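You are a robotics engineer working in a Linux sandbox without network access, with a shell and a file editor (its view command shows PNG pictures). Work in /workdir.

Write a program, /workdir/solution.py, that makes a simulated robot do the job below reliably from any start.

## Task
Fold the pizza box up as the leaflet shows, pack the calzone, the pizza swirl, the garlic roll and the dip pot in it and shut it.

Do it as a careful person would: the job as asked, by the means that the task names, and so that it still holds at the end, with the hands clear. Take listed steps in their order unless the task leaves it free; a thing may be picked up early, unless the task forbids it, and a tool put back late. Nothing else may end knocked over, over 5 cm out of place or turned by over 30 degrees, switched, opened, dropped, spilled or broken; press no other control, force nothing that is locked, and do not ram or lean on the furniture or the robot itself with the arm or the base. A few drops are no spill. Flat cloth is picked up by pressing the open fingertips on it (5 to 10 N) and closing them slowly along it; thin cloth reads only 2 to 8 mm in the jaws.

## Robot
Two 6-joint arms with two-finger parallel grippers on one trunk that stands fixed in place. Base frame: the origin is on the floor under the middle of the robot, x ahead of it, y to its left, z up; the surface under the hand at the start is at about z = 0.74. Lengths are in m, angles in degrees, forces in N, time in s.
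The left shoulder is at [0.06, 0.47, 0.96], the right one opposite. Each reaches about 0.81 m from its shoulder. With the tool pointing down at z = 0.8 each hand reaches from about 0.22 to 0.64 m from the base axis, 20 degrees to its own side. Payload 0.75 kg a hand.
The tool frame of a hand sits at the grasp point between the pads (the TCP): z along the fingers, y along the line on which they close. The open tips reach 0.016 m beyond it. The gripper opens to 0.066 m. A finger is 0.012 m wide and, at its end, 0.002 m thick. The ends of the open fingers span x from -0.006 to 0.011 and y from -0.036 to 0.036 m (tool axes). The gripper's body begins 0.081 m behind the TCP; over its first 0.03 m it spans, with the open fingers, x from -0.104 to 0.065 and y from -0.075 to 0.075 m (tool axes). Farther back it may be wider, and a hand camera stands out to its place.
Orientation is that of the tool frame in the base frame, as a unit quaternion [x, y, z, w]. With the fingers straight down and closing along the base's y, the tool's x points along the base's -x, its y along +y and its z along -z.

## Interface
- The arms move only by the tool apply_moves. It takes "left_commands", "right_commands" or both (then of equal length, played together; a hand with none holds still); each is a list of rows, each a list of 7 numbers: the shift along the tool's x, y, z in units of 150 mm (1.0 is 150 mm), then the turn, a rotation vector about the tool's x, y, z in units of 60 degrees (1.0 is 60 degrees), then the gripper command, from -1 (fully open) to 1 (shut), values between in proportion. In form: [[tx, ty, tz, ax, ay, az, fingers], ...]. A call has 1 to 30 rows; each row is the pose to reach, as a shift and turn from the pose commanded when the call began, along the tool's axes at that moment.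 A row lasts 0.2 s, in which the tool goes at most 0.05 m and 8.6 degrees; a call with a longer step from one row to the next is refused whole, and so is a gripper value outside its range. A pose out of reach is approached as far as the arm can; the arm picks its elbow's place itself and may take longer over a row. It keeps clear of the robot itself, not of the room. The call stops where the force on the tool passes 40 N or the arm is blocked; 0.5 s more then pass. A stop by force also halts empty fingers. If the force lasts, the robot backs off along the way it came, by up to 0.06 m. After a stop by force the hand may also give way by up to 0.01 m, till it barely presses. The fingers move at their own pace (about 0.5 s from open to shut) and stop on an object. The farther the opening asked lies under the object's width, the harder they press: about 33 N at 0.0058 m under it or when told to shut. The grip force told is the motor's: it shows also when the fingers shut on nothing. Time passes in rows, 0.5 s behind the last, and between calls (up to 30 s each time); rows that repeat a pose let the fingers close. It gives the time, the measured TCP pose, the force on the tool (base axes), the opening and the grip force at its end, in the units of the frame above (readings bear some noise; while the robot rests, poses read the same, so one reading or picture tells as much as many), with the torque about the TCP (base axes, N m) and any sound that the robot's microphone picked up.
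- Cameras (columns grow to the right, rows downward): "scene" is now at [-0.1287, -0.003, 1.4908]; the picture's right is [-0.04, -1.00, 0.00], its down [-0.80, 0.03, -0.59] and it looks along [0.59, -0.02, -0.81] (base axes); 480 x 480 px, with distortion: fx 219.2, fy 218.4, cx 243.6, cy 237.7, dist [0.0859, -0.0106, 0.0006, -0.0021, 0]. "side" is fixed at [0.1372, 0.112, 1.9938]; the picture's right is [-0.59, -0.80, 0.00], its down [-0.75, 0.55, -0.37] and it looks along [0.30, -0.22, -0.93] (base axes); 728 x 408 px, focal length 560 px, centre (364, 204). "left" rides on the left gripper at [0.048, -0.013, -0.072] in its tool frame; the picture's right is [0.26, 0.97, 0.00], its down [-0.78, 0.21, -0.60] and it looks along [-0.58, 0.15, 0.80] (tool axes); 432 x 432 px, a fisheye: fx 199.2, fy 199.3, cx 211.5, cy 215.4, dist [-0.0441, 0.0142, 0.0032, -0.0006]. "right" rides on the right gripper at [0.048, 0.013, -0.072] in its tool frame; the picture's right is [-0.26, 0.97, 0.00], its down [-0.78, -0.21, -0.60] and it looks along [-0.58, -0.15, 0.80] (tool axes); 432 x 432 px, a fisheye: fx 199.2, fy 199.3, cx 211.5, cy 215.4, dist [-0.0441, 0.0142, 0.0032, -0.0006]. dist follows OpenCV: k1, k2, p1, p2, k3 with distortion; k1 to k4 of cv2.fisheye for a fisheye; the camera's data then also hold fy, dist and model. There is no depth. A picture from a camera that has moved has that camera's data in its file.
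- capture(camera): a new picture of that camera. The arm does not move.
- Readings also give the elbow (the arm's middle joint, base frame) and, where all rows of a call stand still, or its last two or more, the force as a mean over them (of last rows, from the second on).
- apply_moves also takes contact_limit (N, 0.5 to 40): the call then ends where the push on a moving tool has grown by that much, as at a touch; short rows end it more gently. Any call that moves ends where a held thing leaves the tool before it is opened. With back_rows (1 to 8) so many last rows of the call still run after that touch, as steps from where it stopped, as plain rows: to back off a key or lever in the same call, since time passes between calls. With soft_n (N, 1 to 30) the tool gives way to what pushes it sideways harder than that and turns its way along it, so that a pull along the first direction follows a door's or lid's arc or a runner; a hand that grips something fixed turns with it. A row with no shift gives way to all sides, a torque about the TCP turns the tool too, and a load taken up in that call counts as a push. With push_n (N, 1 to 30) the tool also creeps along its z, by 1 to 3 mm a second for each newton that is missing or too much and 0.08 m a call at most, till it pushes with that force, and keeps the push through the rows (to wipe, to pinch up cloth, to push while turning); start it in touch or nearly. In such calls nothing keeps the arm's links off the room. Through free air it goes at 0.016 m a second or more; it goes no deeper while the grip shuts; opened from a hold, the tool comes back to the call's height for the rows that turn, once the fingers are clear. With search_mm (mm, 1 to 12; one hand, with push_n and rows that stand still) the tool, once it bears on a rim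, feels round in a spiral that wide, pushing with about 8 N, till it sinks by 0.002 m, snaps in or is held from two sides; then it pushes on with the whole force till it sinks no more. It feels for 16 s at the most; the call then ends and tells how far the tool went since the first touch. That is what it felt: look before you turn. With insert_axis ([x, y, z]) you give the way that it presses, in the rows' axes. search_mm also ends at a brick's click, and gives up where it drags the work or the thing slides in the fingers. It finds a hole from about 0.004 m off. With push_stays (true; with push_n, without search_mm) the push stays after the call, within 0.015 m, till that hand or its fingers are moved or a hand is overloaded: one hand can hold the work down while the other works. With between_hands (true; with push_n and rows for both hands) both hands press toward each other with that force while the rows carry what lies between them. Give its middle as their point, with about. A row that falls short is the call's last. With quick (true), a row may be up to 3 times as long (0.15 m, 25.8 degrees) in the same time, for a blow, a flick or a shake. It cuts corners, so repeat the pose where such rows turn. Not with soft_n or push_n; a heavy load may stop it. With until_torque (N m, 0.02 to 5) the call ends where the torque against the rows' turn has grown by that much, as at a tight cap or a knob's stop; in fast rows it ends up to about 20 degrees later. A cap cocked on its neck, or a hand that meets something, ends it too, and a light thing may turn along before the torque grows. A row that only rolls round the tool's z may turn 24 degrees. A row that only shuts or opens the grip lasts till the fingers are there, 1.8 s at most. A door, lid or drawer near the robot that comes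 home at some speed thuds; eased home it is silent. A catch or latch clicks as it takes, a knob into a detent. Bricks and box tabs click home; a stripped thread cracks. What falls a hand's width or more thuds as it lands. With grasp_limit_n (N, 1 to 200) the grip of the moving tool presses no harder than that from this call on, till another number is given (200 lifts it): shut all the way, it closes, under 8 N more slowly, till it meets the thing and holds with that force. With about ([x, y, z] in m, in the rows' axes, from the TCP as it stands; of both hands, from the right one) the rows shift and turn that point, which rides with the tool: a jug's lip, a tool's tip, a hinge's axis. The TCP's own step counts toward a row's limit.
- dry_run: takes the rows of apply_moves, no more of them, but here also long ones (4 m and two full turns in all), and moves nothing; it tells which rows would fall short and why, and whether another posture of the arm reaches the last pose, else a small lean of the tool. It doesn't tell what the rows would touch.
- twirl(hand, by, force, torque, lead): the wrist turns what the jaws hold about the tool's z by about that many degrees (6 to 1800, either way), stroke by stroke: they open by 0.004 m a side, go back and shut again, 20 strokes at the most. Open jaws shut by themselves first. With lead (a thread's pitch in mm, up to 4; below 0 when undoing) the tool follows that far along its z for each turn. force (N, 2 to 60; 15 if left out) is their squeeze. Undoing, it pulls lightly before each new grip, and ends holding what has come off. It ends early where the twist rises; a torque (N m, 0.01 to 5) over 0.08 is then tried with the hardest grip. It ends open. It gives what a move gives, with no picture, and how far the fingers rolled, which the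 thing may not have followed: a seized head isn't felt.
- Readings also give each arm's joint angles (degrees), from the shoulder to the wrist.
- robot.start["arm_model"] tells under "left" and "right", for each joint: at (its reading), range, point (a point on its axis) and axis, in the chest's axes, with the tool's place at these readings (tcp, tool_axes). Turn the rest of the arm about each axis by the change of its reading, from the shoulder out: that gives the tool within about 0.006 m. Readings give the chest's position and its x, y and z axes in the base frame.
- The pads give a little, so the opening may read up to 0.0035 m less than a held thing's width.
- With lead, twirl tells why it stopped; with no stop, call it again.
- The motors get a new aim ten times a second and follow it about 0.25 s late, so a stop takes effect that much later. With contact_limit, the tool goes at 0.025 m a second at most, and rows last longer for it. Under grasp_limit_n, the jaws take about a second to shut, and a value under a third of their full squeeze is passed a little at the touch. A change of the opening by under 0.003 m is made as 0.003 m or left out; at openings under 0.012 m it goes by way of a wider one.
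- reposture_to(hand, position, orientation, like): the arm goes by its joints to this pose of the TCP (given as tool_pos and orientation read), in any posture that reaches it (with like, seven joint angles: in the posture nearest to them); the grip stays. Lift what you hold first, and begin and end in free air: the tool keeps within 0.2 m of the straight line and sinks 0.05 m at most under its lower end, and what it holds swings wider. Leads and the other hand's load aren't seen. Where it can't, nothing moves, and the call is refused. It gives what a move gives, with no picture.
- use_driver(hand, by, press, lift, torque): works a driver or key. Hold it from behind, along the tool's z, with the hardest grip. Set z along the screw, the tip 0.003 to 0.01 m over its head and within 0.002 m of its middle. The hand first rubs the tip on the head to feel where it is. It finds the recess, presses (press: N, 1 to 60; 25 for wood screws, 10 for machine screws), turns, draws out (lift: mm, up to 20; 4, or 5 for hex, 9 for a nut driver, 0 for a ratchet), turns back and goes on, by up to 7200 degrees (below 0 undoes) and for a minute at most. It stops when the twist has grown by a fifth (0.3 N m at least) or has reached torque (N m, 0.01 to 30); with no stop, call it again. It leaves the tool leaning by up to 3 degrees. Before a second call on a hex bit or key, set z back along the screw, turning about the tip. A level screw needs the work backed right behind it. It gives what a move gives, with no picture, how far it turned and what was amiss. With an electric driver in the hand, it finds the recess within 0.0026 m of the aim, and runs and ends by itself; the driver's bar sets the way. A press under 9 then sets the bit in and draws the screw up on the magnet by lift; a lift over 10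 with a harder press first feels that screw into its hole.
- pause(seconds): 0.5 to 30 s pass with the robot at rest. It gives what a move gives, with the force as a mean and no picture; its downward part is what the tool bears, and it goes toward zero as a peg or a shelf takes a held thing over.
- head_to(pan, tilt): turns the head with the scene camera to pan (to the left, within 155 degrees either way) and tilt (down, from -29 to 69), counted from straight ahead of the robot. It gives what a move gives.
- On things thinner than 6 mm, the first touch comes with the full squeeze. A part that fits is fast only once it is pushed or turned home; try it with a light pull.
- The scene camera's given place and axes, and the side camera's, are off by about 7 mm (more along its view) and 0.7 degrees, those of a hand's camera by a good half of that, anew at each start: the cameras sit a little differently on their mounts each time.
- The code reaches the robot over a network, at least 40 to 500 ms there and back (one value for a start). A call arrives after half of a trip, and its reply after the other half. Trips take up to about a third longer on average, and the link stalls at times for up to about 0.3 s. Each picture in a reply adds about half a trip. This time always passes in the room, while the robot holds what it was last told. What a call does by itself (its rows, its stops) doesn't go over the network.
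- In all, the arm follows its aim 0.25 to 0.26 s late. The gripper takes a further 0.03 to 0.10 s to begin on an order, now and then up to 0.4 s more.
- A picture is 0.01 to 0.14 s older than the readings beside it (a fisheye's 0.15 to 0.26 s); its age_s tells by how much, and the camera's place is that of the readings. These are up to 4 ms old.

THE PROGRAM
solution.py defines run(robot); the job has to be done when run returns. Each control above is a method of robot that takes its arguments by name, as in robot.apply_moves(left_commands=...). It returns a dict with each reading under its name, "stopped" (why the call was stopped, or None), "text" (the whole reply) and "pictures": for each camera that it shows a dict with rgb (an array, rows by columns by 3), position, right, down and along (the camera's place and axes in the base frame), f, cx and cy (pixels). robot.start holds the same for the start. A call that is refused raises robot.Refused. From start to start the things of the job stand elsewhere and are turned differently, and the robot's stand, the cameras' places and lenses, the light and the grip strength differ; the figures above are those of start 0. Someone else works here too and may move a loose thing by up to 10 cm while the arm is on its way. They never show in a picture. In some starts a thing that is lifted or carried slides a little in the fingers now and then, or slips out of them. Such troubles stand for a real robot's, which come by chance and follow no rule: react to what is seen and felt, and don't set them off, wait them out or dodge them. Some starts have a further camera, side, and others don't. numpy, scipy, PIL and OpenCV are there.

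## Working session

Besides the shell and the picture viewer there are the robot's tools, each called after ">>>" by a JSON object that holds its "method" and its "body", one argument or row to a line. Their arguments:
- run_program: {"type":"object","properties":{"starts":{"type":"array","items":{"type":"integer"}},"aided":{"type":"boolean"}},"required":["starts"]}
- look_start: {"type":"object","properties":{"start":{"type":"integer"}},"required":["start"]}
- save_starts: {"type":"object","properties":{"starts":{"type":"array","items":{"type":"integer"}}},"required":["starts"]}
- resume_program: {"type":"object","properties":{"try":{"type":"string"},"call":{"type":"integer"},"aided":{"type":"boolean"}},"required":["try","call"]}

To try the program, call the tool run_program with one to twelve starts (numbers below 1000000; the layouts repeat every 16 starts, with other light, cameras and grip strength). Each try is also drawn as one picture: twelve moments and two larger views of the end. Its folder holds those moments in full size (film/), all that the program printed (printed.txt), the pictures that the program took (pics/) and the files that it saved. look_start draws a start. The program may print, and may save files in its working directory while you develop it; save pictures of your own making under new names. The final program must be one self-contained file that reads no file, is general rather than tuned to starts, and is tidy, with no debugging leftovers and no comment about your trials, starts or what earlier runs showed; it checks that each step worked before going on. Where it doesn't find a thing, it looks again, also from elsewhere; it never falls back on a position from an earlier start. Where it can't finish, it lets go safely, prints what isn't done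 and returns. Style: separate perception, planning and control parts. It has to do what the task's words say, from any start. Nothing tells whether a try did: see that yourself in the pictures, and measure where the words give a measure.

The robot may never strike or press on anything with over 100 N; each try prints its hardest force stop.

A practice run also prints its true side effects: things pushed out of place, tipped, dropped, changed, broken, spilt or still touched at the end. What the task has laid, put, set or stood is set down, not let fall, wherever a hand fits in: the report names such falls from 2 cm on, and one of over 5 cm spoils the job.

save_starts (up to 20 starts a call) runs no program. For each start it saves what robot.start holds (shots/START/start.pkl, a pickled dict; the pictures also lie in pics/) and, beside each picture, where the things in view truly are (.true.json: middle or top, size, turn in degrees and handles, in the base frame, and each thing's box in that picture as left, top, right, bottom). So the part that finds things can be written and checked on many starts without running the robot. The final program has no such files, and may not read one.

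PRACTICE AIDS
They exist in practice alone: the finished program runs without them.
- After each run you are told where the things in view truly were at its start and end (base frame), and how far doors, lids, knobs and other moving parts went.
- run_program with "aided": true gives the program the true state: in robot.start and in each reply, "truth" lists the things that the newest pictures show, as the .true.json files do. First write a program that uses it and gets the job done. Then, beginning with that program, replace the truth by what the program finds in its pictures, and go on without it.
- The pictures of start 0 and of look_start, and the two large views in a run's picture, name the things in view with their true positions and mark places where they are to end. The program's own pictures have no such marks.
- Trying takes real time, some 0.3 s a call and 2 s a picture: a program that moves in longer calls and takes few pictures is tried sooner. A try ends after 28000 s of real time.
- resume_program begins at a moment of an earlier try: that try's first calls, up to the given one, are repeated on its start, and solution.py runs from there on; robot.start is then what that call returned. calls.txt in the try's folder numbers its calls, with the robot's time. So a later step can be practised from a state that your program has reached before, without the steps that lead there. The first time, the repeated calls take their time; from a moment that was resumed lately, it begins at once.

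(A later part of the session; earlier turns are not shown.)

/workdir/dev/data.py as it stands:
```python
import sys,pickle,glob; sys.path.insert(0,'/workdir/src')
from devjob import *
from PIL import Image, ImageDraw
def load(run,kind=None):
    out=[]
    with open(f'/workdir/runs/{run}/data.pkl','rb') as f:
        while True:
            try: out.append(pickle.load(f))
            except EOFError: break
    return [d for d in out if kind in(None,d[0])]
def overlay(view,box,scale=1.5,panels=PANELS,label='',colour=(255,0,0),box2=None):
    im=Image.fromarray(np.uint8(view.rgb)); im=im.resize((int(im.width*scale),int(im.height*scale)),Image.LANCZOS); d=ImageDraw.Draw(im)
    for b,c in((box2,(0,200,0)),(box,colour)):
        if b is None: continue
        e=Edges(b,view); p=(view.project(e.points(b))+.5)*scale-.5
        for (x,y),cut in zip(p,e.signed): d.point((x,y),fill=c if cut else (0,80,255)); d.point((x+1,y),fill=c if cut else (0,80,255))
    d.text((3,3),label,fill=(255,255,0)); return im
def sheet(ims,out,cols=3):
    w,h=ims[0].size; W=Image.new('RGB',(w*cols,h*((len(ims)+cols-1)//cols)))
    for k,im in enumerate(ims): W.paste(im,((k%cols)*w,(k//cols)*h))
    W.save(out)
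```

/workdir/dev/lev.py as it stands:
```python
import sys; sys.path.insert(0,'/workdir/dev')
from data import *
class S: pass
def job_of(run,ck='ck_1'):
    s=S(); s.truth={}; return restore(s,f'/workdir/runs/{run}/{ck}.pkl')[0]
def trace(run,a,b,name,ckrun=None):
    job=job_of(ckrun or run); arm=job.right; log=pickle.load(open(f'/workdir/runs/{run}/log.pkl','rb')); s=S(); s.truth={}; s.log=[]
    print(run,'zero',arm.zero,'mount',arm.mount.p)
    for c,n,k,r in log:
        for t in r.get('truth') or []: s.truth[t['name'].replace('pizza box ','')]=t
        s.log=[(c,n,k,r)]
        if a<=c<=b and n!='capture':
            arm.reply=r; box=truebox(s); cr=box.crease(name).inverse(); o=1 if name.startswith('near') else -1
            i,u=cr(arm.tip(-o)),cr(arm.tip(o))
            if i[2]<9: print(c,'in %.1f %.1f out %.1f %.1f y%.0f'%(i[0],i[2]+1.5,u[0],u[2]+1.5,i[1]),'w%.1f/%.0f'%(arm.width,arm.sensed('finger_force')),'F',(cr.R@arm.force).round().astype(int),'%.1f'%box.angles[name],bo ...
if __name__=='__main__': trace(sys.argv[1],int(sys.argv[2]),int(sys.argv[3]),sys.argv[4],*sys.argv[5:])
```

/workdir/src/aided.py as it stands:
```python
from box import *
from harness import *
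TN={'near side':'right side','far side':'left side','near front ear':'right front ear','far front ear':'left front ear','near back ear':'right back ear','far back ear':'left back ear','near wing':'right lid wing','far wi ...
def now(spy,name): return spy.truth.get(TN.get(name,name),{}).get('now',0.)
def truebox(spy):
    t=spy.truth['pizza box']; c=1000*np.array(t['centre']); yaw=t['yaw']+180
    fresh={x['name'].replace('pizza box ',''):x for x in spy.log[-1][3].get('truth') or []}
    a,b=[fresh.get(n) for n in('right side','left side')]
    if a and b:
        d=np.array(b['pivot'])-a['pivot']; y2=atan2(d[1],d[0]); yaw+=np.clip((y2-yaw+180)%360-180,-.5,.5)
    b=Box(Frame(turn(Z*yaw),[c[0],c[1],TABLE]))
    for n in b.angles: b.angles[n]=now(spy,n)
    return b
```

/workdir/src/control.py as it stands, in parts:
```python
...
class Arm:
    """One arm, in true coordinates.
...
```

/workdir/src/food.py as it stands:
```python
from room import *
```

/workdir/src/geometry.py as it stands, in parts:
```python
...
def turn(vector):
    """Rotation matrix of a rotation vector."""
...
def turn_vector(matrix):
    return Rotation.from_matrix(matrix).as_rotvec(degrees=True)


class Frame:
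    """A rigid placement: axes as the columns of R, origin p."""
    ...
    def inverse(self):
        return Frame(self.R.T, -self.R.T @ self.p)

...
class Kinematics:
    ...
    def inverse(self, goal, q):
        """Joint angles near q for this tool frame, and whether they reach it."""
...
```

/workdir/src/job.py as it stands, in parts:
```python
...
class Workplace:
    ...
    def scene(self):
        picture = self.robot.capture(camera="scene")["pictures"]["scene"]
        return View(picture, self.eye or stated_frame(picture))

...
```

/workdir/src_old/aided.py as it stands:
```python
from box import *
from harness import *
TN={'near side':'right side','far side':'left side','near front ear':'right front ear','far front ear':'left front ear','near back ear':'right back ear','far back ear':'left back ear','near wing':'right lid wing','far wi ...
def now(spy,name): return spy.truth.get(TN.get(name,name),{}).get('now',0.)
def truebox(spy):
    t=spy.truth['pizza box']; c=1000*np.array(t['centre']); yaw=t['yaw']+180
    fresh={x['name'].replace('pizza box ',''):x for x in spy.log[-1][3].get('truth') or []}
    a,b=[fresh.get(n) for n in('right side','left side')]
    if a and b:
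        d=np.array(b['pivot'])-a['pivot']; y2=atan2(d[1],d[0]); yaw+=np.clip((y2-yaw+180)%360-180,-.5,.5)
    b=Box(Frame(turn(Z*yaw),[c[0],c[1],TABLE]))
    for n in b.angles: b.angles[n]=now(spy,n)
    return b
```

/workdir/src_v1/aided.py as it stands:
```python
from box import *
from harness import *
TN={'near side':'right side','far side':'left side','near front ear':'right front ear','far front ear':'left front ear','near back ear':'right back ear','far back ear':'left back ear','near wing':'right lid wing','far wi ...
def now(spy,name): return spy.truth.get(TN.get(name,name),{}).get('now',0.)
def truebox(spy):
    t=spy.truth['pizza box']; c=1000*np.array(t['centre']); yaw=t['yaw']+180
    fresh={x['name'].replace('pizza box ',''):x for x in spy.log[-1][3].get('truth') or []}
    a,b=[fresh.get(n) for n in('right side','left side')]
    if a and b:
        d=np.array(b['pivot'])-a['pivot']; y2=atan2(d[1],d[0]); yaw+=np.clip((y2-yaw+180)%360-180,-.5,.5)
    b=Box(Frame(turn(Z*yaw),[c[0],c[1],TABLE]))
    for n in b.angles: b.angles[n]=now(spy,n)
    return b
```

```bash
cd /workdir; cat > /tmp/body.py <<'E'
import sys; sys.path.insert(0,'/workdir/dev')
from lev import *
for run in sorted(glob.glob('/workdir/runs/0[4-6]*')):
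    run=run.split('/')[-1]
    try: log=pickle.load(open(f'/workdir/runs/{run}/log.pkl','rb'))
    except Exception: continue
    for c,n,k,r in log:
        if "robot's body" in r.get('text','') or 'would meet' in r.get('text',''):
            h='left' if 'left_commands' in k else 'right'
            R=Rotation.from_quat(r[h+'_orientation']).as_matrix(); p=1000*np.array(r[h+'_tool_pos'])
            print(run,c,h,p-[0,0,740],'x',R[:,0].round(2).tolist(),'y',R[:,1].round(2).tolist(),'z',R[:,2].round(2).tolist(),np.array(r[h+'_joint angles']),'w',r[h+'_grip_width'])
            print('    ',[l for l in r['text'].split('\n') if 'would meet' in l][0][60:300])
E
python /tmp/body.py | cut -c1-260
```

```text
061_start26 288 right [ 253.7 -322.2   27.1] x [0.23, -0.97, -0.01] y [-0.97, -0.23, -0.06] z [0.05, 0.02, -1.0] [ 38.2  11.    0.  146.1  -3.1  19.8 -62.5] w 0.0661
     ow 1 (row 1: the arm would meet the robot's body; short by 0.003 m and 1.0 degrees)
061_start26 289 right [ 253.7 -322.2   27.1] x [0.23, -0.97, -0.01] y [-0.97, -0.23, -0.06] z [0.05, 0.02, -1.0] [ 38.2  11.1   0.  146.1  -3.1  19.8 -62.5] w 0.0661
     ow 1 (row 1: the arm would meet the robot's body; short by 0.003 m and 0.0 degrees)
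061_start26 290 right [ 253.8 -322.2   27.1] x [0.25, -0.97, -0.01] y [-0.97, -0.25, -0.06] z [0.05, 0.02, -1.0] [ 38.2  11.1   0.  146.1  -3.1  19.8 -63.1] w 0.0661
     ow 3 (row 3: the arm would meet the robot's body; short by 0.012 m and 2.0 degrees)
061_start26 309 right [ 255.  -320.5   28.8] x [0.24, -0.97, -0.01] y [-0.97, -0.23, -0.07] z [0.06, 0.03, -1.0] [ 38.2  10.7   0.  146.   -2.8  19.5 -62.9] w 0.0661
     ow 1 (row 1: the arm would meet the robot's body; short by 0.004 m and 0.0 degrees)
061_start26 310 right [ 255.1 -320.3   27.6] x [0.24, -0.97, -0.01] y [-0.97, -0.23, -0.07] z [0.06, 0.03, -1.0] [ 38.2  11.    0.  146.   -2.8  19.3 -62.8] w 0.0661
     ow 1 (row 1: the arm would meet the robot's body; short by 0.005 m and 1.0 degrees)
061_start26 311 right [ 255.  -320.4   27.6] x [0.24, -0.97, -0.01] y [-0.97, -0.23, -0.07] z [0.06, 0.03, -1.0] [ 38.2  11.    0.  146.   -2.8  19.2 -62.8] w 0.0661
     ow 1 (row 1: the arm would meet the robot's body; short by 0.005 m and 1.0 degrees)
061_start26 312 right [ 254.7 -320.6   26.6] x [0.24, -0.97, -0.01] y [-0.97, -0.24, -0.06] z [0.06, 0.03, -1.0] [ 38.2  11.2   0.  146.   -2.8  19.1 -63.2] w 0.0661
     ow 3 (row 3: the arm would meet the robot's body; short by 0.011 m and 2.0 degrees)
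061_start29 294 right [ 257.  -134.    17.8] x [-0.07, -1.0, -0.01] y [-1.0, 0.07, -0.02] z [0.02, 0.01, -1.0] [ 59.9  29.4   0.  112.   -1.   37.7 -25.5] w 0.0656
     ow 3 (row 3: the arm would meet the robot's body; short by 0.003 m and 1.0 degrees)
061_start29 316 right [ 254.2 -139.    17.8] x [-0.05, -1.0, 0.0] y [-1.0, 0.05, -0.02] z [0.02, -0.0, -1.0] [ 60.1  29.    0.  112.8  -1.5  38.  -25.8] w 0.0659
     ow 3 (row 3: the arm would meet the robot's body; short by 0.011 m and 2.0 degrees)
061_start29 1143 left [229.7 168.9  83.8] x [-0.18, 0.92, -0.35] y [0.98, 0.19, -0.01] z [0.06, -0.35, -0.94] [ 55.6   7.7   0.  135.   25.9  20.3 -46.4] w 0.0656
     w 2 (row 2: the arm would meet the robot's body; short by 0.003 m and 0.0 degrees)
061_start29 1158 left [226.3 170.2  88.1] x [-0.18, 0.92, -0.35] y [0.98, 0.18, -0.02] z [0.05, -0.34, -0.94] [ 55.8   6.6   0.  135.2  24.7  21.5 -45.2] w 0.0656
     w 2 (row 2: the arm would meet the robot's body; short by 0.008 m and 0.0 degrees)
```

View /workdir/start0/pics/000_side.png

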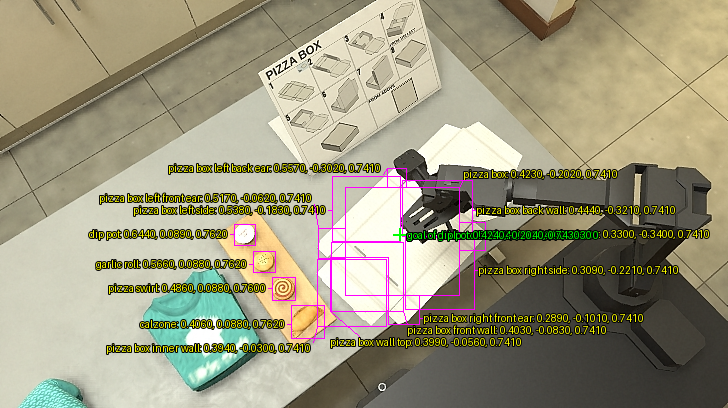

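```bash
cd /workdir; python dev/log.py 061_start29 1130 1165 LID; python - <<'E'
import pickle
log=pickle.load(open('/workdir/runs/061_start29/log.pkl','rb'))
for c,n,k,r in log:
    if c in(1143,): print(len(k['left_commands'])); print(r['text'][:900])
E
```

```text
1130 r4 257,-77,105 F-1,-0,-6 w24/0 c-3,0,-2 LID=19 box=348,-55,741,y16,t0 
1131 r28 332,-483,300 F8,-0,4 w66/0 c-5,-3,-3 
1132 l15 325,15,147 F-6,10,1 w66/0 c-1,-4,0 
1133 pause0.5 
1135 pause0.5 
1139 l9 227,172,117 F3,-6,-3 w66/0 c-1,3,1 
1140 pause0.5 
1143 l4 229,168,83 F1,-0,4 w66/0 c-2,-7,-22 
1144 l4 229,168,83 F1,0,5 w66/0 c-2,-7,-21 
1145 l6 219,190,165 F0,-0,-6 w66/0 c5,-10,-12 
1146 l17 327,483,292 F0,1,-5 w66/0 c5,-3,-12 
1147 l15 319,14,140 F-6,11,0 w66/0 c3,-12,-16 
1148 pause0.5 
1150 pause0.5 
1154 l9 224,175,116 F3,-8,-2 w66/0 c2,-7,-19 
1155 pause0.5 
1158 l4 226,170,88 F1,0,4 w66/0 c3,-18,-46 
4
clock: 2136.4
left_tool_pos: [0.2297, 0.1689, 0.8238]
left_orientation: [0.625, 0.76, -0.119, 0.135]
left_ft_force: [0.9, -0.2, 4.3]
left_torque: [0.04, 0.08, 0.03]
left_grip_width: 0.0656
left_finger_force: 0.0
left_joint angles: [55.6, 7.7, 0.0, 135.0, 25.9, 20.3, -46.4]
left_elbow: [0.1161, 0.388, 1.249]
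left hand out of reach, approached as far as the arm can: row 2 (row 2: the arm would meet the robot's body; short by 0.003 m and 0.0 degrees)
right_tool_pos: [0.332, -0.4841, 1.04]
right_orientation: [0.001, 1.0, 0.023, 0.002]
right_ft_force: [4.6, -0.4, 0.5]
right_torque: [0.03, -0.02, 0.1]
right_grip_width: 0.0658
right_finger_force: 0.0
right_joint angles: [-4.9, -16.2, 0.0, 111.0, 2.6, 85.3, -5.1]
right_elbow: [0.0339, -0.468, 1.265]
left joints allow a turn about the tool's z of: [130.0, -220.0]
chest position: [-0.0002, 0.0001, 0.9598]
chest axes: [[1.0, 0.0, 0.0], [0.0, 1.0, 0
```

```bash
cd /workdir; cat > solution.py <<'E'
import sys; sys.path.insert(0,'/workdir/src')
from job import *
import pickle
def run(robot):
    out=[]
    arms={n:Arm(robot,n) for n in('left','right')}
    def probe(name,frames):
        arm=arms[name]; back=arm.commanded.inverse()
        rows=[[*(back@f).p/150,*turn_vector((back@f).R)/60,-1.] for f in frames]
        try: r=robot.dry_run(**{name+'_commands':rows})
        except robot.Refused as e: return 'refused '+str(e)
        return r['text']
    first=True
    for name,ys in(('left',(60,170,260)),('right',(-130,-320))):
        for y in ys:
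            for head,tilt,side in((-90,0,0),(-90,20,0),(-90,35,0),(-90,20,10),(-90,20,20),(-60,20,0),(-120,20,0),(0,0,0),(0,20,0),(90,0,0),(180,0,0)):
                for x in(180,205,230,255):
                    R=turn(Y*side)@turn(Z*head)@turn(-Y*tilt)@DOWN
                    hs=np.linspace(190,22,29)
                    t=probe(name,[Frame(R,[x+40,y,TABLE+220])]+[Frame(R,[x,y,TABLE+h]) for h in hs])
                    if first: print(t[:600]); first=False
                    out.append((name,x,y,head,tilt,side,R,hs,t))
    pickle.dump(out,open('probe.pkl','wb'))
E
```

```text
(no output)
```

>>> {"method": "run_program", "body": {
  "starts": [0],
  "aided": true
}}

```text
start 0: the program ran to its end; ended at 113 s after 220 calls; force stops 0; side effects: none; picture: runs/064_start0/film.png
truly, at the start (base frame, m): pizza box middle [0.423, -0.202, 0.741], turned -170.0 degrees; calzone middle [0.406, 0.088, 0.762], turned -84.0 degrees; pizza box inside top [0.424, -0.204, 0.743], turned -170.0 degrees; pizza swirl middle [0.486, 0.088, 0.76], turned -50.0 degrees; garlic roll middle [0.566, 0.088, 0.762], turned -90.0 degrees; dip pot middle [0.644, 0.089, 0.762], turned -80.0 degrees; pizza box right side middle [0.309, -0.221, 0.741], turned to 0.0 degrees (shut 90.0, open 0.0); pizza box right back ear middle [0.33, -0.34, 0.741], turned to 0.0 degrees (shut 90.0, open 0.0); pizza box right front ear middle [0.289, -0.101, 0.741], turned to -0.0 degrees (shut 90.0, open 0.0); pizza box back wall middle [0.444, -0.321, 0.741], turned to -0.0 degrees (shut 90.0, open 0.0); pizza box front wall middle [0.403, -0.083, 0.741], turned to -0.0 degrees (shut 90.0, open 0.0); pizza box wall top middle [0.399, -0.056, 0.741], turned to -0.0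 degrees (shut 90.0, open 0.0); pizza box left side middle [0.538, -0.183, 0.741], turned to 0.0 degrees (shut 90.0, open 0.0); pizza box inner wall middle [0.394, -0.03, 0.741], turned to 0.0 degrees (shut 90.0, open 0.0); pizza box left back ear middle [0.557, -0.302, 0.741], turned to 0.0 degrees (shut 90.0, open 0.0); pizza box left front ear middle [0.517, -0.062, 0.741], turned to -0.0 degrees (shut 90.0, open 0.0)
truly, at the end (base frame, m): pizza box middle [0.423, -0.202, 0.741], turned -170.0 degrees; calzone middle [0.406, 0.088, 0.762], turned -84.0 degrees; pizza box inside top [0.424, -0.204, 0.743], turned -170.0 degrees; pizza swirl middle [0.486, 0.088, 0.76], turned -50.0 degrees; garlic roll middle [0.566, 0.088, 0.762], turned -90.0 degrees; dip pot middle [0.644, 0.089, 0.762], turned -80.0 degrees; pizza box right side middle [0.309, -0.221, 0.741], turned to 0.0 degrees (shut 90.0, open 0.0); pizza box right back ear middle [0.33, -0.34, 0.741], turned to 0.0 degrees (shut 90.0, open 0.0); pizza box right front ear middle [0.289, -0.101, 0.741], turned to -0.0 degrees (shut 90.0, open 0.0); pizza box back wall middle [0.444, -0.321, 0.741], turned to -0.0 degrees (shut 90.0, open 0.0); pizza box front wall middle [0.403, -0.083, 0.741], turned to -0.0 degrees (shut 90.0, open 0.0); pizza box wall top middle [0.399, -0.056, 0.741], turned to -0.0 degrees (shut 90.0, open 0.0); pizza box left side middle [0.538, -0.183, 0.741], turned to 0.0 degrees (shut 90.0, open 0.0); pizza box inner wall middle [0.394, -0.03, 0.741], turned to 0.0 degrees (shut 90.0, open 0.0); pizza box left back ear middle [0.557, -0.302, 0.741], turned to 0.0 degrees (shut 90.0, open 0.0); pizza box left front ear middle [0.517, -0.062, 0.741], turned to -0.0 degrees (shut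 90.0, open 0.0)
truly, parts that move: pizza box right side turns from 90 (shut) to 0 (open) degrees: 0 at the start, 0 to 0 on the way, 0 at the end; pizza box right back ear turns from 90 (shut) to 0 (open) degrees: 0 at the start, 0 to 0 on the way, 0 at the end; pizza box right front ear turns from 90 (shut) to 0 (open) degrees: -0 at the start, -0 to -0 on the way, -0 at the end; pizza box back wall turns from 90 (shut) to 0 (open) degrees: -0 at the start, -0 to -0 on the way, -0 at the end; pizza box front wall turns from 90 (shut) to 0 (open) degrees: -0 at the start, -0 to -0 on the way, -0 at the end; pizza box wall top turns from 90 (shut) to 0 (open) degrees: -0 at the start, -0 to -0 on the way, -0 at the end; pizza box left side turns from 90 (shut) to 0 (open) degrees: 0 at the start, 0 to 0 on the way, 0 at the end; pizza box inner wall turns from 90 (shut) to 0 (open) degrees: 0 at the start, 0 to 0 on the way, 0 at the end
left hand would fall short: row 15, 16, 17, 18, 19, 20, 21, 22, 23, 24, 25, 26, 27, 28, 29, 30 (row 15: the arm would meet the robot's body; short by 0.005 m and 0.0 degrees; no clear posture reaches the last pose from here)
```

```bash
cd /workdir; cat > /tmp/pb.py <<'E'
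import sys; sys.path.insert(0,'/workdir/src')
from devjob import *
out=pickle.load(open('/workdir/runs/064_start0/probe.pkl','rb')); D={}
for name,x,y,head,tilt,side,R,hs,t in out:
    m=re.search(r'\(row (\d+): (.*?); short by ([\d.]+)',t)
    if not m: s='  - ' if 'refused' not in t else ' ref'
    elif 'body' not in m[2]: s=' lim'
    else: s='%4.0f'%(hs[max(int(m[1])-2,0)]+1000*float(m[3])) if int(m[1])>1 else ' top'
    D.setdefault((head,tilt,side),{}).setdefault((name,y),[]).append(s)
print(' '*14,*['%-17s'%str(k[1]) for k in next(iter(D.values()))])
for k,v in D.items(): print('%-14s'%str(k),' |'.join(''.join(x) for x in v.values()))
E
python /tmp/pb.py
```

```text
               60                170               260               -130              -320             
(-90, 0, 0)     117 117  64  -  | 116 116  62  -  | 115 114  62  -  | 108 108  56  -  | 111 110  59  - 
(-90, 20, 0)    120 120  72  -  | 118 118  70  -  | 117 116  69  -  | 110 110  62  -  | 113 112  66  - 
(-90, 35, 0)    120 120  81  -  | 119 118  79  -  | 117 117  78  -  | 111 110  71  -  | 113 113  74  - 
(-90, 20, 10)   114 113  25  -  | 112 112  -   -  | 111 111  -   -  | 104 104  -   -  | 107 106  -   - 
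(-90, 20, 20)   107 107  -   -  | 106 105  -   -  | 105 105  -   -  |  98  98  -   -  | 100 100  -   - 
(-60, 20, 0)    120 117  82  37 | 118 116  81  35 | 117 116  80  35 | 110 109  73  28 | 113 112  76  30
(-120, 20, 0)   120 115  26  -  | 118 114  -   -  | 117 113  -   -  | lim lim lim lim | 113 109  -   - 
(0, 0, 0)       117  31  27  -  | 116  29  26  -  | 115  29  -   -  | 108  -   -   -  | 111  -   -   - 
(0, 20, 0)      110  71  54  49 | 109  70  53  48 | 107  69  52  47 | 101  63  44  39 | 104  66  47  42
(90, 0, 0)      117 117  63  -  | 116 116  62  -  | 115 114  61  -  | 108 108  56  -  | 111 111  59  - 
(180, 0, 0)     lim lim lim lim | lim lim lim lim | lim lim lim lim |  95  -   -   -  |  99  -   -   - 
```

```bash
cd /workdir; ls shots/0 shots/0/pics; python - <<'E'
import json,glob
for s in range(16):
    T=json.load(open(glob.glob(f'/workdir/shots/{s}/pics/*scene.true.json')[0]))
    if isinstance(T,dict): T=T.get('things',T)
    if s==0: print([t for t in T if t['name']=='calzone'])
    print(s,*['%s %d,%d y%d'%(t['name'][:3]+t['name'][-2:],1000*t['centre'][0],1000*t['centre'][1],t['yaw']) for t in T if t['name'] in('calzone','pizza swirl','garlic roll','dip pot')])
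E
cat /tmp/m2.py /tmp/mock.py
```

```text
shots/0:
pics
start.pkl

shots/0/pics:
000_left.json
000_left.png
000_left.true.json
000_right.json
000_right.png
000_right.true.json
000_scene.json
000_scene.png
000_scene.true.json
000_side.json
000_side.png
000_side.true.json
[{'name': 'calzone', 'centre': [0.406, 0.088, 0.762], 'size': [0.086, 0.042, 0.023], 'yaw': -84.0, 'tilt': 0, 'foot_top_z': [0.75, 0.773], 'box': [207, 233, 228, 243]}]
0 calne 406,88 y-84 pizrl 486,88 y-50 garll 566,88 y-90 dipot 644,89 y-80
1 calne 313,108 y-78 pizrl 392,116 y-44 garll 472,125 y-84 dipot 549,134 y-74
2 calne 265,125 y-87 pizrl 345,121 y-53 garll 425,118 y-93 dipot 503,114 y-83
3 calne 332,126 y-81 pizrl 412,130 y-47 garll 492,135 y-87 dipot 570,139 y-77
4 calne 360,154 y-87 pizrl 440,150 y-53 garll 520,145 y-93 dipot 598,141 y-83
5 calne 254,104 y-80 pizrl 334,110 y-46 garll 414,116 y-86 dipot 492,122 y-76
6 calne 344,174 y-82 pizrl 424,176 y-48 garll 504,179 y-88 dipot 582,182 y-78
7 calne 326,101 y-80 pizrl 406,107 y-46 garll 486,113 y-86 dipot 564,119 y-76
8 calne 284,87 y-88 pizrl 364,82 y-54 garll 444,78 y-94 dipot 522,73 y-84
9 calne 349,120 y-84 pizrl 429,120 y-50 garll 509,121 y-90 dipot 587,122 y-80
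10 calne 264,57 y-87 pizrl 344,53 y-53 garll 424,50 y-93 dipot 501,46 y-83
11 calne 294,88 y-91 pizrl 373,78 y-57 garll 452,68 y-97 dipot 530,57 y-87
12 calne 354,80 y-82 pizrl 434,82 y-48 garll 514,85 y-88 dipot 592,87 y-78
13 calne 228,151 y-81 pizrl 307,155 y-47 garll 387,160 y-87 dipot 465,165 y-77
14 calne 390,231 y-84 pizrl 470,231 y-50 garll 550,231 y-90 dipot 628,231 y-80
15 calne 253,69 y-89 pizrl 333,62 y-55 garll 412,56 y-95 dipot 490,50 y-85
import sys,pickle; sys.path.insert(0,'/workdir/src')
from plans import *
np.set_printoptions(precision=0,suppress=True,linewidth=200)
R=pickle.load(open('/tmp/rooms.pkl','rb'))
R[5][0].leaflet=Line(np.array([630,-260.]),turn(Z*6)[:2,0]); R[10][0].leaflet=Line(np.array([520,-300.]),turn(Z*5)[:2,0])
sh=[np.array([60,470,960.]),np.array([60,-470,960.])]
for n in range(16):
    room,b=R[n]; P=Planner(room,sh); out=[]
    t=b.folded(far_side=90,near_side=90,front_wall=90,wall_top=82,inner_wall=97,near_front_ear=90,far_front_ear=90,near_back_ear=85,far_back_ear=85)
    for name,box,mt in(('far side',b,False),('near side',b.folded(far_side=88),True),('far wing',t,True),('near wing',t.folded(far_wing=90),True),('flap',t.folded(far_wing=90,near_wing=90),True)):
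        g,m=P.best_place([(Lever,name)],box,mt); out.append('%s %.0f %s'%(name,m,g.place))
    print(n,b.place,*out,sep=' | ')
import sys,pickle,os; sys.path.insert(0,'/workdir/src')
from devjob import *
os.chdir('/tmp')
class Fake:
    class Refused(Exception): pass
    def __init__(s,st):
        s.start=st; s.state={k:v for k,v in st.items() if k not in('pictures','truth')}; s.t=0; s.calls=0; s.clock=0; s.held={'left':None,'right':None}
        chest=Frame(p=1000*np.array(st['chest position'])); s.kin={h:Kinematics(st['arm_model'][h],chest) for h in('left','right')}
    def apply_moves(s,**kw):
        s.calls+=1
        for h in('left','right'):
            rows=kw.get(h+'_commands')
            if not rows: continue
            assert len(rows)<=30
            f=Frame(Rotation.from_quat(s.state[h+'_orientation']).as_matrix(),1000*np.array(s.state[h+'_tool_pos'])); J=np.array(s.state[h+'_joint angles']); q=J[Kinematics.JOINTS]
            for r in rows:
                g=f@Frame(turn(60*np.array(r[3:6])),150*np.array(r[:3])); q,ok=s.kin[h].inverse(g,q)
                if not ok: print('  mock: row out of reach',h,g.p.round())
            s.clock+=0.2*len(rows)+0.7
            J[Kinematics.JOINTS]=q; w=(1-r[6])*33
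            s.state={**s.state,h+'_orientation':Rotation.from_matrix(g.R).as_quat(),h+'_tool_pos':g.p/1000,h+'_joint angles':J,h+'_grip_width':max(w,3 if h=='right' else 0)/1000,h+'_finger_force':30,h+'_ft_force':[0,0,22]}
        return {**s.state,'stopped':None,'text':''}
    def pause(s,seconds): s.clock+=seconds; return {**s.state,'stopped':None,'text':''}
Arm.view=lambda s: None
class Mock(Job):
    def prepare(s):
        s.room,s.box=s.given; s.planner=Planner(s.room,[a.shoulder for a in s.arms])
        for a in s.arms: a.fly(s.parking(a))
        for a in s.arms:
            for aim in calibration_poses(a,s.box,s.room): s.travel(a,aim)
            s.park(a)
    def look(s,views): s.robot.clock+=1; s.looks+=len(views); s.box=replace(s.box,unsure={})
    def lever(s,plan):
        super().lever(plan); s.box=s.box.folded(**{plan.name:s.box.angles[plan.name]+21}).loosened({plan.name:(0,1)})
        if plan.name.endswith('side'): s.box=s.box.folded(**{plan.name.replace('side',e):-30 for e in('front ear','back ear')})
    def check_food(s,f): pass
    def seat_tabs(s,a): super().seat_tabs(a); s.left.clicks+=2
    def scoop(s,p,h): super().scoop(p,h); s.box=s.box.folded(front_wall=46).loosened(FRONT)
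    def locate(s,food,guess=None): return s.room.board_frame@Frame(turn(Z*(-90)),[-120+80*list(Packing.SLOTS).index(food),0,0])
    def station(s,work):
        if s.better_place(work) is not None: s.moves+=work[0][0].__name__[:2]+' '
        super().station(work)
R=pickle.load(open('/tmp/rooms.pkl','rb'))
R[5][0].leaflet=Line(np.array([630,-260.]),turn(Z*6)[:2,0]); R[10][0].leaflet=Line(np.array([520,-300.]),turn(Z*5)[:2,0])
R={n:(R[n][0],Box(R[n][1].frame,R[n][1].angles)) for n in range(16)}
for n in (list(map(int,sys.argv[1:])) or range(16)):
    st=pickle.load(open(f'/workdir/shots/{n}/start.pkl','rb')); f=Fake(st); j=Mock(f); j.given=R[n]; j.looks=0; j.moves=''; t0=time.time()
    for label,step in j.steps():
        try: step()
        except Failure as e: print(n,'FAIL',label,e,j.box.place.round(),[x.name+':%d'%x.lineno for x in traceback.extract_tb(e.__traceback__)][1:4]); break
    print(n,'calls',f.calls,'sim %.0f'%f.clock,'looks',j.looks,'moves',j.moves,'cpu %.0f'%(time.time()-t0))
```

```bash
cd /workdir; python dev/log.py 061_start24 228 290 fS,nS | cut -c1-100; cat runs/061_start24/detail.txt | cut -c1-120 | head -60
```

```text
228 r2 431,-234,22 F11,0,19 w54/10 c-26,-2,-22 fS=24 box=331,-203,741,y-21,t0 
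229 r2 429,-233,23 F11,0,20 w54/10 c-26,-2,-23 fS=26 box=330,-202,741,y-22,t0 
230 r2 427,-232,24 F11,0,20 w54/9 c-27,-2,-23 fS=29 box=330,-201,741,y-22,t0 
231 r2 425,-231,25 F10,-1,23 w54/8 c-27,-2,-24 fS=31 box=329,-200,741,y-23,t0 
232 r2 423,-230,26 F11,-1,22 w53/8 c-27,-2,-24 fS=34 
233 r2 422,-230,27 F10,-0,24 w53/7 c-28,-2,-25 fS=36 
234 r2 421,-229,28 F12,0,23 w53/7 c-29,-2,-26 fS=39 
235 r2 419,-229,28 F10,-2,25 w52/6 c-30,-3,-27 fS=42 box=329,-199,741,y-23,t0 
236 r2 417,-228,29 F9,-1,35 w52/5 c-32,-5,-34 fS=44 
237 r2 416,-227,29 F6,-7,36 w52/5 c-33,-6,-36 fS=47 
238 pause3 
239 r2 419,-229,32 F-1,-2,-2 w56/0 c0,0,0 fS=23 STOP
240 r6 435,-236,32 F-7,-4,2 w65/0 c4,-1,1 box=331,-199,741,y-23,t0 
241 r3 440,-241,76 F-1,-0,-6 w65/0 c7,1,13 
242 r29 442,-244,186 F3,2,-3 w65/0 c5,-2,11 
243 pause0.5 
245 r30 444,-244,188 F3,2,-2 w65/0 c3,-1,9 
246 r9 445,-244,189 F3,3,-2 w65/0 c3,-2,8 
247 pause0.5 
249 r13 443,-245,189 F-3,-2,-2 w65/0 c4,-1,7 
250 pause0.5 
252 r4 330,-204,117 F7,6,-2 w65/0 c0,0,4 
253 pause0.5 
255 r5 329,-203,25 F2,0,4 w65/0 c-2,-2,-2 
256 r2 329,-203,25 F-7,-6,3 w65/0 c4,-1,0 
257 r2 330,-201,25 F1,3,-5 w65/0 c5,-1,6 
258 r7 331,-201,17 F-2,0,17 w65/0 c-5,-11,-11 
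259 r4 332,-201,18 F-11,-5,22 w64/0 c3,-10,-10 
260 r7 338,-205,116 F1,2,-4 w65/0 c6,1,10 box=333,-199,741,y-23,t0 
261 r3 439,-239,115 F-9,-5,0 w65/0 c5,-1,2 
262 pause0.5 
264 r4 437,-237,47 F1,1,3 w65/0 c-1,-3,-2 
265 r2 435,-237,45 F7,4,-5 w65/0 c3,0,9 
266 r2 436,-238,47 F0,-1,-6 w65/0 c7,2,12 
267 r4 437,-237,22 F2,-0,2 w65/0 c-1,-1,-1 
268 r2 434,-237,21 F4,1,-4 w65/0 c4,1,8 
269 r2 435,-237,21 F2,1,-4 w65/0 c7,0,11 
270 r6 437,-236,16 F-3,-0,24 w66/2 c-5,-12,-17 
271 r6 432,-234,16 F2,-2,28 w55/12 c-13,-4,-20 
272 r1 431,-233,17 F10,1,14 w50/8 c-16,2,-10 fS=26 box=331,-198,741,y-23,t0 
273 r2 427,-232,19 F11,-0,13 w41/10 c-19,3,-12 fS=30 box=324,-195,741,y-24,t0 
274 r2 417,-226,20 F9,1,16 w40/10 c-18,0,-14 fS=33 box=315,-190,741,y-24,t0 
275 r2 415,-224,22 F10,-1,17 w40/10 c-20,-1,-16 fS=37 box=315,-189,741,y-24,t0 
276 r2 412,-223,23 F10,-1,20 w40/9 c-22,-1,-18 fS=40 box=314,-188,741,y-25,t0 
277 r2 410,-221,24 F10,-1,23 w40/9 c-23,-1,-19 fS=44 
278 r3 408,-220,25 F10,-1,23 w40/9 c-24,-2,-21 fS=48 box=314,-187,741,y-25,t0 
279 r2 406,-219,26 F7,-4,34 w40/9 c-29,-6,-31 fS=52 
280 r2 404,-218,26 F5,-6,34 w40/11 c-28,-5,-31 fS=56 
281 pause3 box=313,-187,741,y-25,t0 
282 r2 407,-220,29 F-0,-3,0 w45/0 c0,0,0 fS=29 box=314,-187,741,y-25,t0 STOP
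283 r6 424,-229,33 F-8,-5,2 w54/0 c4,-1,1 fS=27 box=317,-188,741,y-26,t0 
284 r3 430,-236,80 F-1,1,-6 w54/0 c6,2,13 
285 r29 442,-243,188 F1,0,-5 w66/0 c6,-2,13 
286 pause0.5 
288 r30 443,-244,191 F1,2,-2 w66/0 c4,-1,9 
289 r9 443,-245,191 F-1,0,-3 w66/0 c4,-1,9 
290 pause0.5 
70 t124  box 319 -230 741 yaw -9 tilt 0
70 t124 done survey the table
74 t133 look 1 at [ 319.  -230.    -9.5] moved [ 2.9  0.1 -0.2] []
103 t179 look 3 at [ 318.  -227.   -11.3] moved [-1.   3.  -1.8] [0]
106 t181 look 1 at [ 318.  -227.   -11.3] moved [0. 0. 0.] []
134 t226 look 3 at [ 317.  -224.   -13.3] moved [-1.  3. -2.] [1]
134 t226 station Lever [ 317.  -224.   -13.3] -> [ 333.  -214.   -13.3]
137 t228 look 1 at [ 317.  -224.   -13.3] moved [0. 0. 0.] []
146 t240 look 1 at [ 329.  -216.   -13.7] moved [-4.  -2.  -0.4] []
174 t284 look 3 at [ 331.  -212.   -15.9] moved [ 2.   4.  -2.2] [2]
177 t287 look 1 at [ 331.  -212.   -15.9] moved [0. 0. 0.] []
212 t339 look 3 at [ 331.  -206.   -19.2] moved [ 0.   6.  -3.4] [10]
215 t342 look 1 at [ 331.  -206.   -19.2] moved [0. 0. 0.] []
251 t396 look 3 at [ 331.  -199.   -23.2] moved [ 0.  7. -4.] [23]
251 t396 station Lever [ 331.  -199.   -23.2] -> [ 340.  -200.   -23.2]
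254 t398 look 1 at [ 331.  -199.   -23.2] moved [0. 0. 0.] []
263 t410 look 1 at [ 333.  -199.   -23.2] moved [-7.  1.  0.] []
294 t459 look 3 at [ 317.  -188.   -25.6] moved [-16.   11.   -2.4] [27]
294 t459 station Lever [ 317.  -188.   -25.6] -> [ 340.  -193.   -25.6]
297 t462 look 1 at [ 317.  -188.   -25.6] moved [0. 0. 0.] []
306 t473 look 1 at [ 330.  -188.   -25.6] moved [-10.   5.   0.] []
306 t473 station Lever [ 330.  -188.   -25.6] -> [ 340.  -193.   -25.6]
309 t475 look 1 at [ 330.  -188.   -25.6] moved [0. 0. 0.] []
318 t486 look 1 at [ 333.  -189.   -25.9] moved [-7.   4.  -0.3] []
349 t535 look 3 at [ 318.  -184.   -24.9] moved [-15.   5.   1.] [63]
352 t537 look 1 at [ 318.  -184.   -24.9] moved [0. 0. 0.] []
376 t611 look 3 at [ 325.  -224.     0.3] moved [ 5.  -4.   0.3] [-17, -17, 0, 89]
376 t611 fS=89 fFE=-17 fBE=-17 box 325 -224 741 yaw 0 tilt 0
376 t611 done fold up the far side
376 t611 station Lever [ 325.  -224.     0.3] -> [ 373. -214.   -6.]
379 t613 look 1 at [ 325.  -224.     0.3] moved [0. 0. 0.] []
393 t630 look 1 at [ 378. -212.   -6.] moved [5. 2. 0.] []
415 t664 look 3 at [ 384.  -213.    -6.3] moved [ 6.  -1.  -0.3] [0]
418 t666 look 1 at [ 384.  -213.    -6.3] moved [0. 0. 0.] []
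441 t701 look 3 at [ 387.  -213.    -6.3] moved [3. 0. 0.] [0]
441 t701 station Lever [ 387.  -213.    -6.3] -> [ 373. -214.   -6.]
444 t704 look 1 at [ 387.  -213.    -6.3] moved [0. 0. 0.] []
460 t724 look 1 at [ 377.  -215.    -5.6] moved [ 4.  -1.   0.4] []
486 t762 look 3 at [ 378.  -215.    -5.9] moved [ 1.   0.  -0.3] [0]
489 t764 look 1 at [ 378.  -215.    -5.9] moved [0. 0. 0.] []
515 t803 look 3 at [ 379.  -216.    -5.6] moved [ 1.  -1.   0.3] [0]
518 t805 look 1 at [ 379.  -216.    -5.6] moved [0. 0. 0.] []
539 t838 look 3 at [ 384. -217.   -6.] moved [ 5.  -1.  -0.3] [0]
542 t840 look 1 at [ 384. -217.   -6.] moved [0. 0. 0.] []
568 t878 look 3 at [ 385.  -217.    -5.9] moved [1. 0. 0.] [0]
568 t878 station Lever [ 385.  -217.    -5.9] -> [ 373. -214.   -6.]
571 t881 look 1 at [ 385.  -217.    -5.9] moved [0. 0. 0.] []
587 t900 look 1 at [ 375. -214.   -6.] moved [2. 0. 0.] []
607 t931 look 3 at [ 378.  -214.    -5.6] moved [3.  0.  0.3] [0]
610 t933 look 1 at [ 378.  -214.    -5.6] moved [0. 0. 0.] []
636 t972 look 3 at [ 384. -213.   -6.] moved [ 6.   1.  -0.3] [0]
639 t974 look 1 at [ 384. -213.   -6.] moved [0. 0. 0.] []
663 t1010 look 3 at [ 385.  -213.    -6.3] moved [ 1.   0.  -0.3] [0]
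666 t1013 look 1 at [ 385.  -213.    -6.3] moved [0. 0. 0.] []
692 t1051 look 3 at [ 386. -212.   -6.] moved [1.  1.  0.3] [0]
692 t1051 station Lever [ 386. -212.   -6.] -> [ 373. -214.   -6.]
695 t1054 look 1 at [ 386. -212.   -6.] moved [0. 0. 0.] []
711 t1073 look 1 at [ 375. -217.   -6.] moved [ 2. -3.  0.] []
738 t1117 look 3 at [ 378.  -216.    -6.3] moved [ 3.   1.  -0.3] [0]
741 t1119 look 1 at [ 378.  -216.    -6.3] moved [0. 0. 0.] []
```

```bash
cd /workdir; python dev/lev.py 061_start24 394 412 'near side' | cut -c1-100; python dev/lev.py 061_start24 460 512 'near side' | cut -c1-100;  python dev/lev.py 061_start24 74 130 'far side' | cut -c1-100
```

```text
061_start24 zero [-0.5 -0.2  0.1  1.6  1.2  3.7] mount [1.  3.4 0.9]
397 in -13.8 8.0 out 51.7 4.8 y2 w65.6/0 F [0 1 3] 0.2 [ 378. -212.   -6.]
398 in -13.4 8.8 out 52.1 5.8 y0 w65.6/0 F [ 1  0 -5] 0.2 [ 378. -212.   -6.]
399 in -14.0 4.6 out 51.5 1.7 y-1 w65.6/0 F [ 0  2 25] -0.2 [ 378. -212.   -6.]
400 in -0.6 3.9 out 50.9 1.6 y-1 w51.5/4 F [ 9  2 30] -0.2 [ 382. -212.   -6.]
401 in 0.8 2.5 out 51.0 2.3 y-1 w50.2/2 F [ 9  3 19] 0.1 [ 382. -212.   -6.]
402 in 0.6 2.5 out 48.9 4.3 y-1 w48.3/0 F [ 8  3 21] 0.1 [ 382. -212.   -6.]
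403 in 0.6 2.5 out 48.5 4.4 y-1 w48.0/0 F [ 8  2 20] 0.1 [ 382. -212.   -6.]
404 in -0.1 4.3 out 49.2 4.5 y-1 w49.3/0 F [-6 -5 -6] 0.1 [ 384. -213.   -6.]
061_start24 zero [-0.5 -0.2  0.1  1.6  1.2  3.7] mount [1.  3.4 0.9]
464 in -14.2 10.0 out 51.3 6.7 y0 w65.6/0 F [ 0 -2  4] 0.2 [ 377. -215.   -6.]
465 in -13.0 8.3 out 52.6 5.4 y2 w65.6/0 F [3 7 3] 0.2 [ 377. -215.   -6.]
466 in -13.1 9.1 out 52.4 6.4 y-1 w65.6/0 F [ 3  3 -2] 0.2 [ 377. -215.   -6.]
467 in -13.5 2.5 out 52.0 -0.4 y-1 w65.6/0 F [ 2  3 20] 0.4 [ 377. -215.   -6.]
468 in -13.8 2.3 out 51.5 -0.5 y-1 w65.3/11 F [ 7  1 27] 0.4 [ 377. -215.   -6.]
469 in -13.5 2.5 out 51.5 2.7 y-1 w65.0/10 F [ 7  0 26] 4.1 [ 377. -215.   -6.]
470 in -13.9 2.4 out 51.0 5.5 y-1 w65.0/11 F [ 8  1 26] 7.6 [ 377. -215.   -6.]
471 in -13.7 2.4 out 50.7 8.1 y-1 w64.6/10 F [ 9  3 26] 10.5 [ 377. -215.   -6.]
472 in -14.0 2.3 out 50.2 10.1 y-1 w64.6/10 F [10  3 27] 12.7 [ 377. -215.   -6.]
473 in -13.5 2.7 out 34.3 10.2 y-1 w48.3/0 F [ 3  0 20] 0.1 [ 377. -215.   -6.]
474 in -13.5 2.7 out 34.2 10.2 y-1 w48.3/0 F [ 3 -1 19] 0.1 [ 377. -215.   -6.]
475 in -15.8 3.4 out 32.8 10.3 y0 w49.0/0 F [-2 -1 -6] 0.1 [ 378. -215.   -6.]
493 in -13.6 8.2 out 51.9 5.2 y1 w65.6/0 F [1 1 4] 0.1 [ 378. -215.   -6.]
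494 in -12.7 8.3 out 52.8 5.4 y2 w65.6/0 F [ 2  1 -3] 0.1 [ 378. -215.   -6.]
495 in -12.7 8.6 out 52.8 6.0 y-1 w65.6/0 F [ 4  2 -2] 0.1 [ 378. -215.   -6.]
496 in -13.1 2.6 out 52.1 -0.2 y-1 w65.3/0 F [ 3  4 21] 0.1 [ 378. -215.   -6.]
497 in -13.1 2.4 out 50.8 -0.6 y-1 w64.0/11 F [ 6 -1 28] -0.0 [ 378. -215.   -6.]
498 in -13.1 2.5 out 50.9 2.7 y-1 w64.0/11 F [ 7  2 27] 3.8 [ 378. -215.   -6.]
499 in -13.0 2.6 out 50.7 5.3 y-1 w63.7/11 F [ 8  2 26] 6.9 [ 378. -215.   -6.]
500 in -13.1 2.7 out 50.3 8.1 y-1 w63.7/10 F [ 9  2 26] 10.0 [ 378. -215.   -6.]
501 in -12.2 2.6 out 50.7 10.6 y-1 w63.4/11 F [ 7  0 25] 12.1 [ 379. -215.   -6.]
502 in -12.6 2.6 out 35.4 9.9 y-1 w48.6/0 F [ 4  0 20] 0.1 [ 378. -215.   -6.]
503 in -12.6 2.5 out 35.4 10.0 y-1 w48.6/0 F [ 4 -1 20] 0.1 [ 378. -215.   -6.]
504 in -15.5 4.5 out 33.3 11.1 y-2 w49.3/0 F [-4 -5 -6] 0.1 [ 379. -216.   -6.]
505 in -11.8 10.4 out 50.4 14.8 y-1 w62.4/0 F [-5 -6 -4] 0.1 [ 379. -216.   -6.]
061_start24 zero [-0.5 -0.2  0.1  1.6  1.2  3.7] mount [1.  3.4 0.9]
78 in -12.0 8.5 out 53.8 6.0 y-0 w65.9/0 F [2 0 4] 0.0 [ 319. -230.   -9.]
79 in -15.6 9.3 out 50.2 5.6 y-0 w65.9/0 F [-1 -3  2] 0.0 [ 319. -230.   -9.]
80 in -16.0 9.3 out 49.8 5.6 y-1 w65.9/0 F [-4 -4  2] 0.0 [ 319. -230.   -9.]
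81 in -12.9 2.8 out 51.6 0.1 y-0 w64.6/0 F [-2 -1 22] 0.0 [ 319. -230.   -9.]
82 in -11.7 2.6 out 44.0 0.1 y-0 w55.7/12 F [ 4 -3 24] 0.0 [ 322. -230.   -9.]
83 in -11.7 2.9 out 44.0 2.6 y-0 w55.7/11 F [10  2 12] 2.6 [ 322. -230.   -9.]
84 in -11.7 2.9 out 43.7 4.8 y0 w55.4/12 F [11  3 13] 5.3 [ 322. -230.  -10.]
85 in -12.1 2.8 out 43.1 6.9 y0 w55.4/11 F [11  3 14] 7.9 [ 321. -229.  -10.]
86 in -11.9 3.1 out 42.8 9.3 y0 w55.0/11 F [10  2 16] 10.5 [ 320. -228.  -11.]
87 in -12.5 3.0 out 41.9 11.3 y-0 w55.0/10 F [11  3 18] 13.0 [ 320. -227.  -11.]
88 in -12.1 3.0 out 41.9 13.4 y0 w55.0/10 F [11  3 19] 15.4 [ 319. -227.  -12.]
89 in -12.0 3.1 out 35.0 14.1 y1 w48.3/0 F [ 9  2 20] 0.1 [ 319. -227.  -12.]
90 in -12.0 3.1 out 34.7 14.1 y1 w48.0/0 F [ 8  2 19] 0.1 [ 319. -227.  -12.]
91 in -8.0 7.9 out 40.7 19.0 y2 w49.9/0 F [-2  0 -2] 0.1 [ 318. -227.  -11.]
110 in -12.7 9.0 out 53.2 6.0 y-1 w65.9/0 F [1 1 2] 0.1 [ 318. -227.  -11.]
111 in -14.0 9.0 out 51.8 5.8 y-0 w65.9/0 F [ 2  1 -1] 0.1 [ 318. -227.  -11.]
112 in -12.7 2.7 out 51.9 0.0 y-0 w64.6/0 F [-1 -1 23] 0.1 [ 318. -227.  -11.]
113 in -10.9 2.6 out 44.1 0.2 y1 w55.0/11 F [ 2 -5 24] 0.1 [ 321. -227.  -12.]
114 in -11.2 2.9 out 43.8 2.9 y0 w55.0/10 F [ 8  1 11] 3.1 [ 321. -227.  -12.]
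115 in -11.0 2.8 out 43.7 4.8 y1 w54.7/10 F [10  3 13] 5.6 [ 321. -227.  -12.]
116 in -11.2 2.9 out 43.4 7.1 y0 w54.7/10 F [12  3 12] 8.2 [ 320. -226.  -12.]
117 in -11.7 3.0 out 42.6 9.3 y-0 w54.7/10 F [ 9  3 13] 10.7 [ 320. -225.  -12.]
118 in -12.0 3.0 out 41.8 11.0 y-0 w54.4/9 F [11  4 16] 12.9 [ 319. -224.  -13.]
119 in -11.5 2.9 out 41.9 13.1 y1 w54.4/9 F [11  4 18] 15.4 [ 318. -224.  -13.]
120 in -11.6 3.2 out 35.5 14.1 y1 w48.3/0 F [10  4 20] 0.6 [ 318. -224.  -13.]
121 in -11.8 3.1 out 35.2 14.1 y1 w48.3/0 F [ 8  3 20] 0.6 [ 318. -224.  -13.]
122 in -8.3 6.8 out 40.6 18.0 y1 w50.2/0 F [-4 -3 -1] 0.6 [ 317. -224.  -13.]
```

```bash
cd /workdir; grep -v TEXT runs/063_start19/printed.txt | cut -c1-260 | head -20; grep -v TEXT runs/062_start19/printed.txt | cut -c1-260 | head -20
```

```text
top=50 grip=8 :  -> -0.0 d[-10.   5.]
top=50 grip=12 : 9(0.0 w59/10 F25) 12(-0.1 w59/10 F24) 15(0.2 w58/10 F23) 0(9.2 w41/0 F25) -> 0.3 d[0. 1.]
top=50 grip=16 : 9(-0.4 w60/16 F26) 12(-0.0 w60/14 F22) 16(-0.1 w60/14 F22) 1(8.7 w42/0 F23) 1(10.8 w41/0 F20) -> 1.0 d[-1.  1.]
top=50 grip=16 drag=0.8 : 10(-0.8 w59/16 F24) 13(-0.8 w59/15 F22) 16(-0.6 w59/14 F22) 20(-0.5 w58/16 F21) -> 3.5 d[-2.  2.]
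top=50 grip=20 drag=0.5 : 12(-2.6 w56/18 F23) 16(-2.8 w56/17 F19) 18(-2.8 w56/19 F22) -> 4.3 d[-7.  4.]
STOP 842 stopped in row 1 (right hand): the force on the tool passed its limit at 40 N (the readings are from after the
top=55 grip=25 drag=0.5 : 13(-3.5 w56/23 F28) 17(-3.6 w55/22 F23) 20(-3.3 w55/21 F24) -> 4.7 d[0. 2.]
STOP 875 stopped in row 1 (right hand): the force on the tool passed its limit at 40 N (the readings are from after the
top=50 grip=16 share=0.8 : 13(-3.3 w52/16 F25) 16(-3.2 w52/15 F22) 19(-3.5 w51/15 F23) -> 5.0 d[-5.  2.]
top=50 grip=16 inside=22 press=28 : 14(-3.5 w61/15 F24) 18(-3.5 w61/14 F23) -> 5.3 d[-3.  1.]
889 t1645 END exp  | nFE=90 nS=89 FW=90 IW=98 WT=82 nBE=85 fW=5 nW=1 fBE=82 fFE=90 fS=90 box 392 -93 741 yaw -16 tilt 0
wall 119
: 7(-0.1 w59/10 F7) 10(0.2 w59/10 F8) 0(7.2 w42/0 F10) 0(9.5 w42/0 F6) 0(11.1 w42/0 F8) -> 0.1 d[-5.  4.]
drag=0.8 : 7(0.2 w59/9 F8) 11(-0.0 w59/10 F8) 0(7.0 w41/0 F9) -> 0.1 d[-5.  3.]
push=8 : 5(0.2 w57/10 F7) 9(0.1 w56/10 F10) 12(0.7 w56/10 F9) 0(8.5 w43/0 F11) 0(11.0 w41/0 F9) -> 0.1 d[-12.   7.]
grip=16 : 0(4.3 w41/0 F8) -> 0.4 d[-5.  4.]
top=31 : 9(-0.3 w62/10 F12) 12(-0.1 w61/10 F14) 0(6.7 w41/0 F17) -> 0.2 d[-3.  2.]
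top=31 grip=16 : 6(0.9 w50/7 F12) 1(5.3 w40/0 F11) -> 1.2 d[-10.   4.]
top=31 grip=16 drag=0.8 : 8(-0.1 w51/9 F11) 11(-0.0 w50/14 F12) 14(-0.2 w50/13 F10) 0(9.4 w40/0 F10) -> 0.1 d[-9.  5.]
top=31 grip=20 push=8 : 5(0.5 w44/13 F13) 7(0.7 w44/12 F12) 10(0.8 w44/12 F13) 12(0.9 w44/12 F14) 0(10.5 w39/0 F15) -> 0.1 d[-13.  10.]
top=31 grip=16 push=8 drag=0.5 : 5(0.4 w53/15 F12) 8(0.9 w51/16 F12) 10(0.9 w50/15 F13) 14(1.0 w50/14 F14) 0(10.3 w40/0 F16) -> 0.1 d[-11.   7.]
: 8(0.2 w61/10 F5) 11(0.4 w61/10 F8) 0(8.3 w46/0 F8) 0(10.3 w42/0 F5) 0(12.0 w42/0 F4) -> 0.1 d[-3.  5.]
949 t1732 END exp  | nFE=90 nS=89 FW=90 IW=98 WT=82 nBE=85 fBE=82 fFE=90 fS=90 box 386 -86 741 yaw -17 tilt 0
wall 143
```

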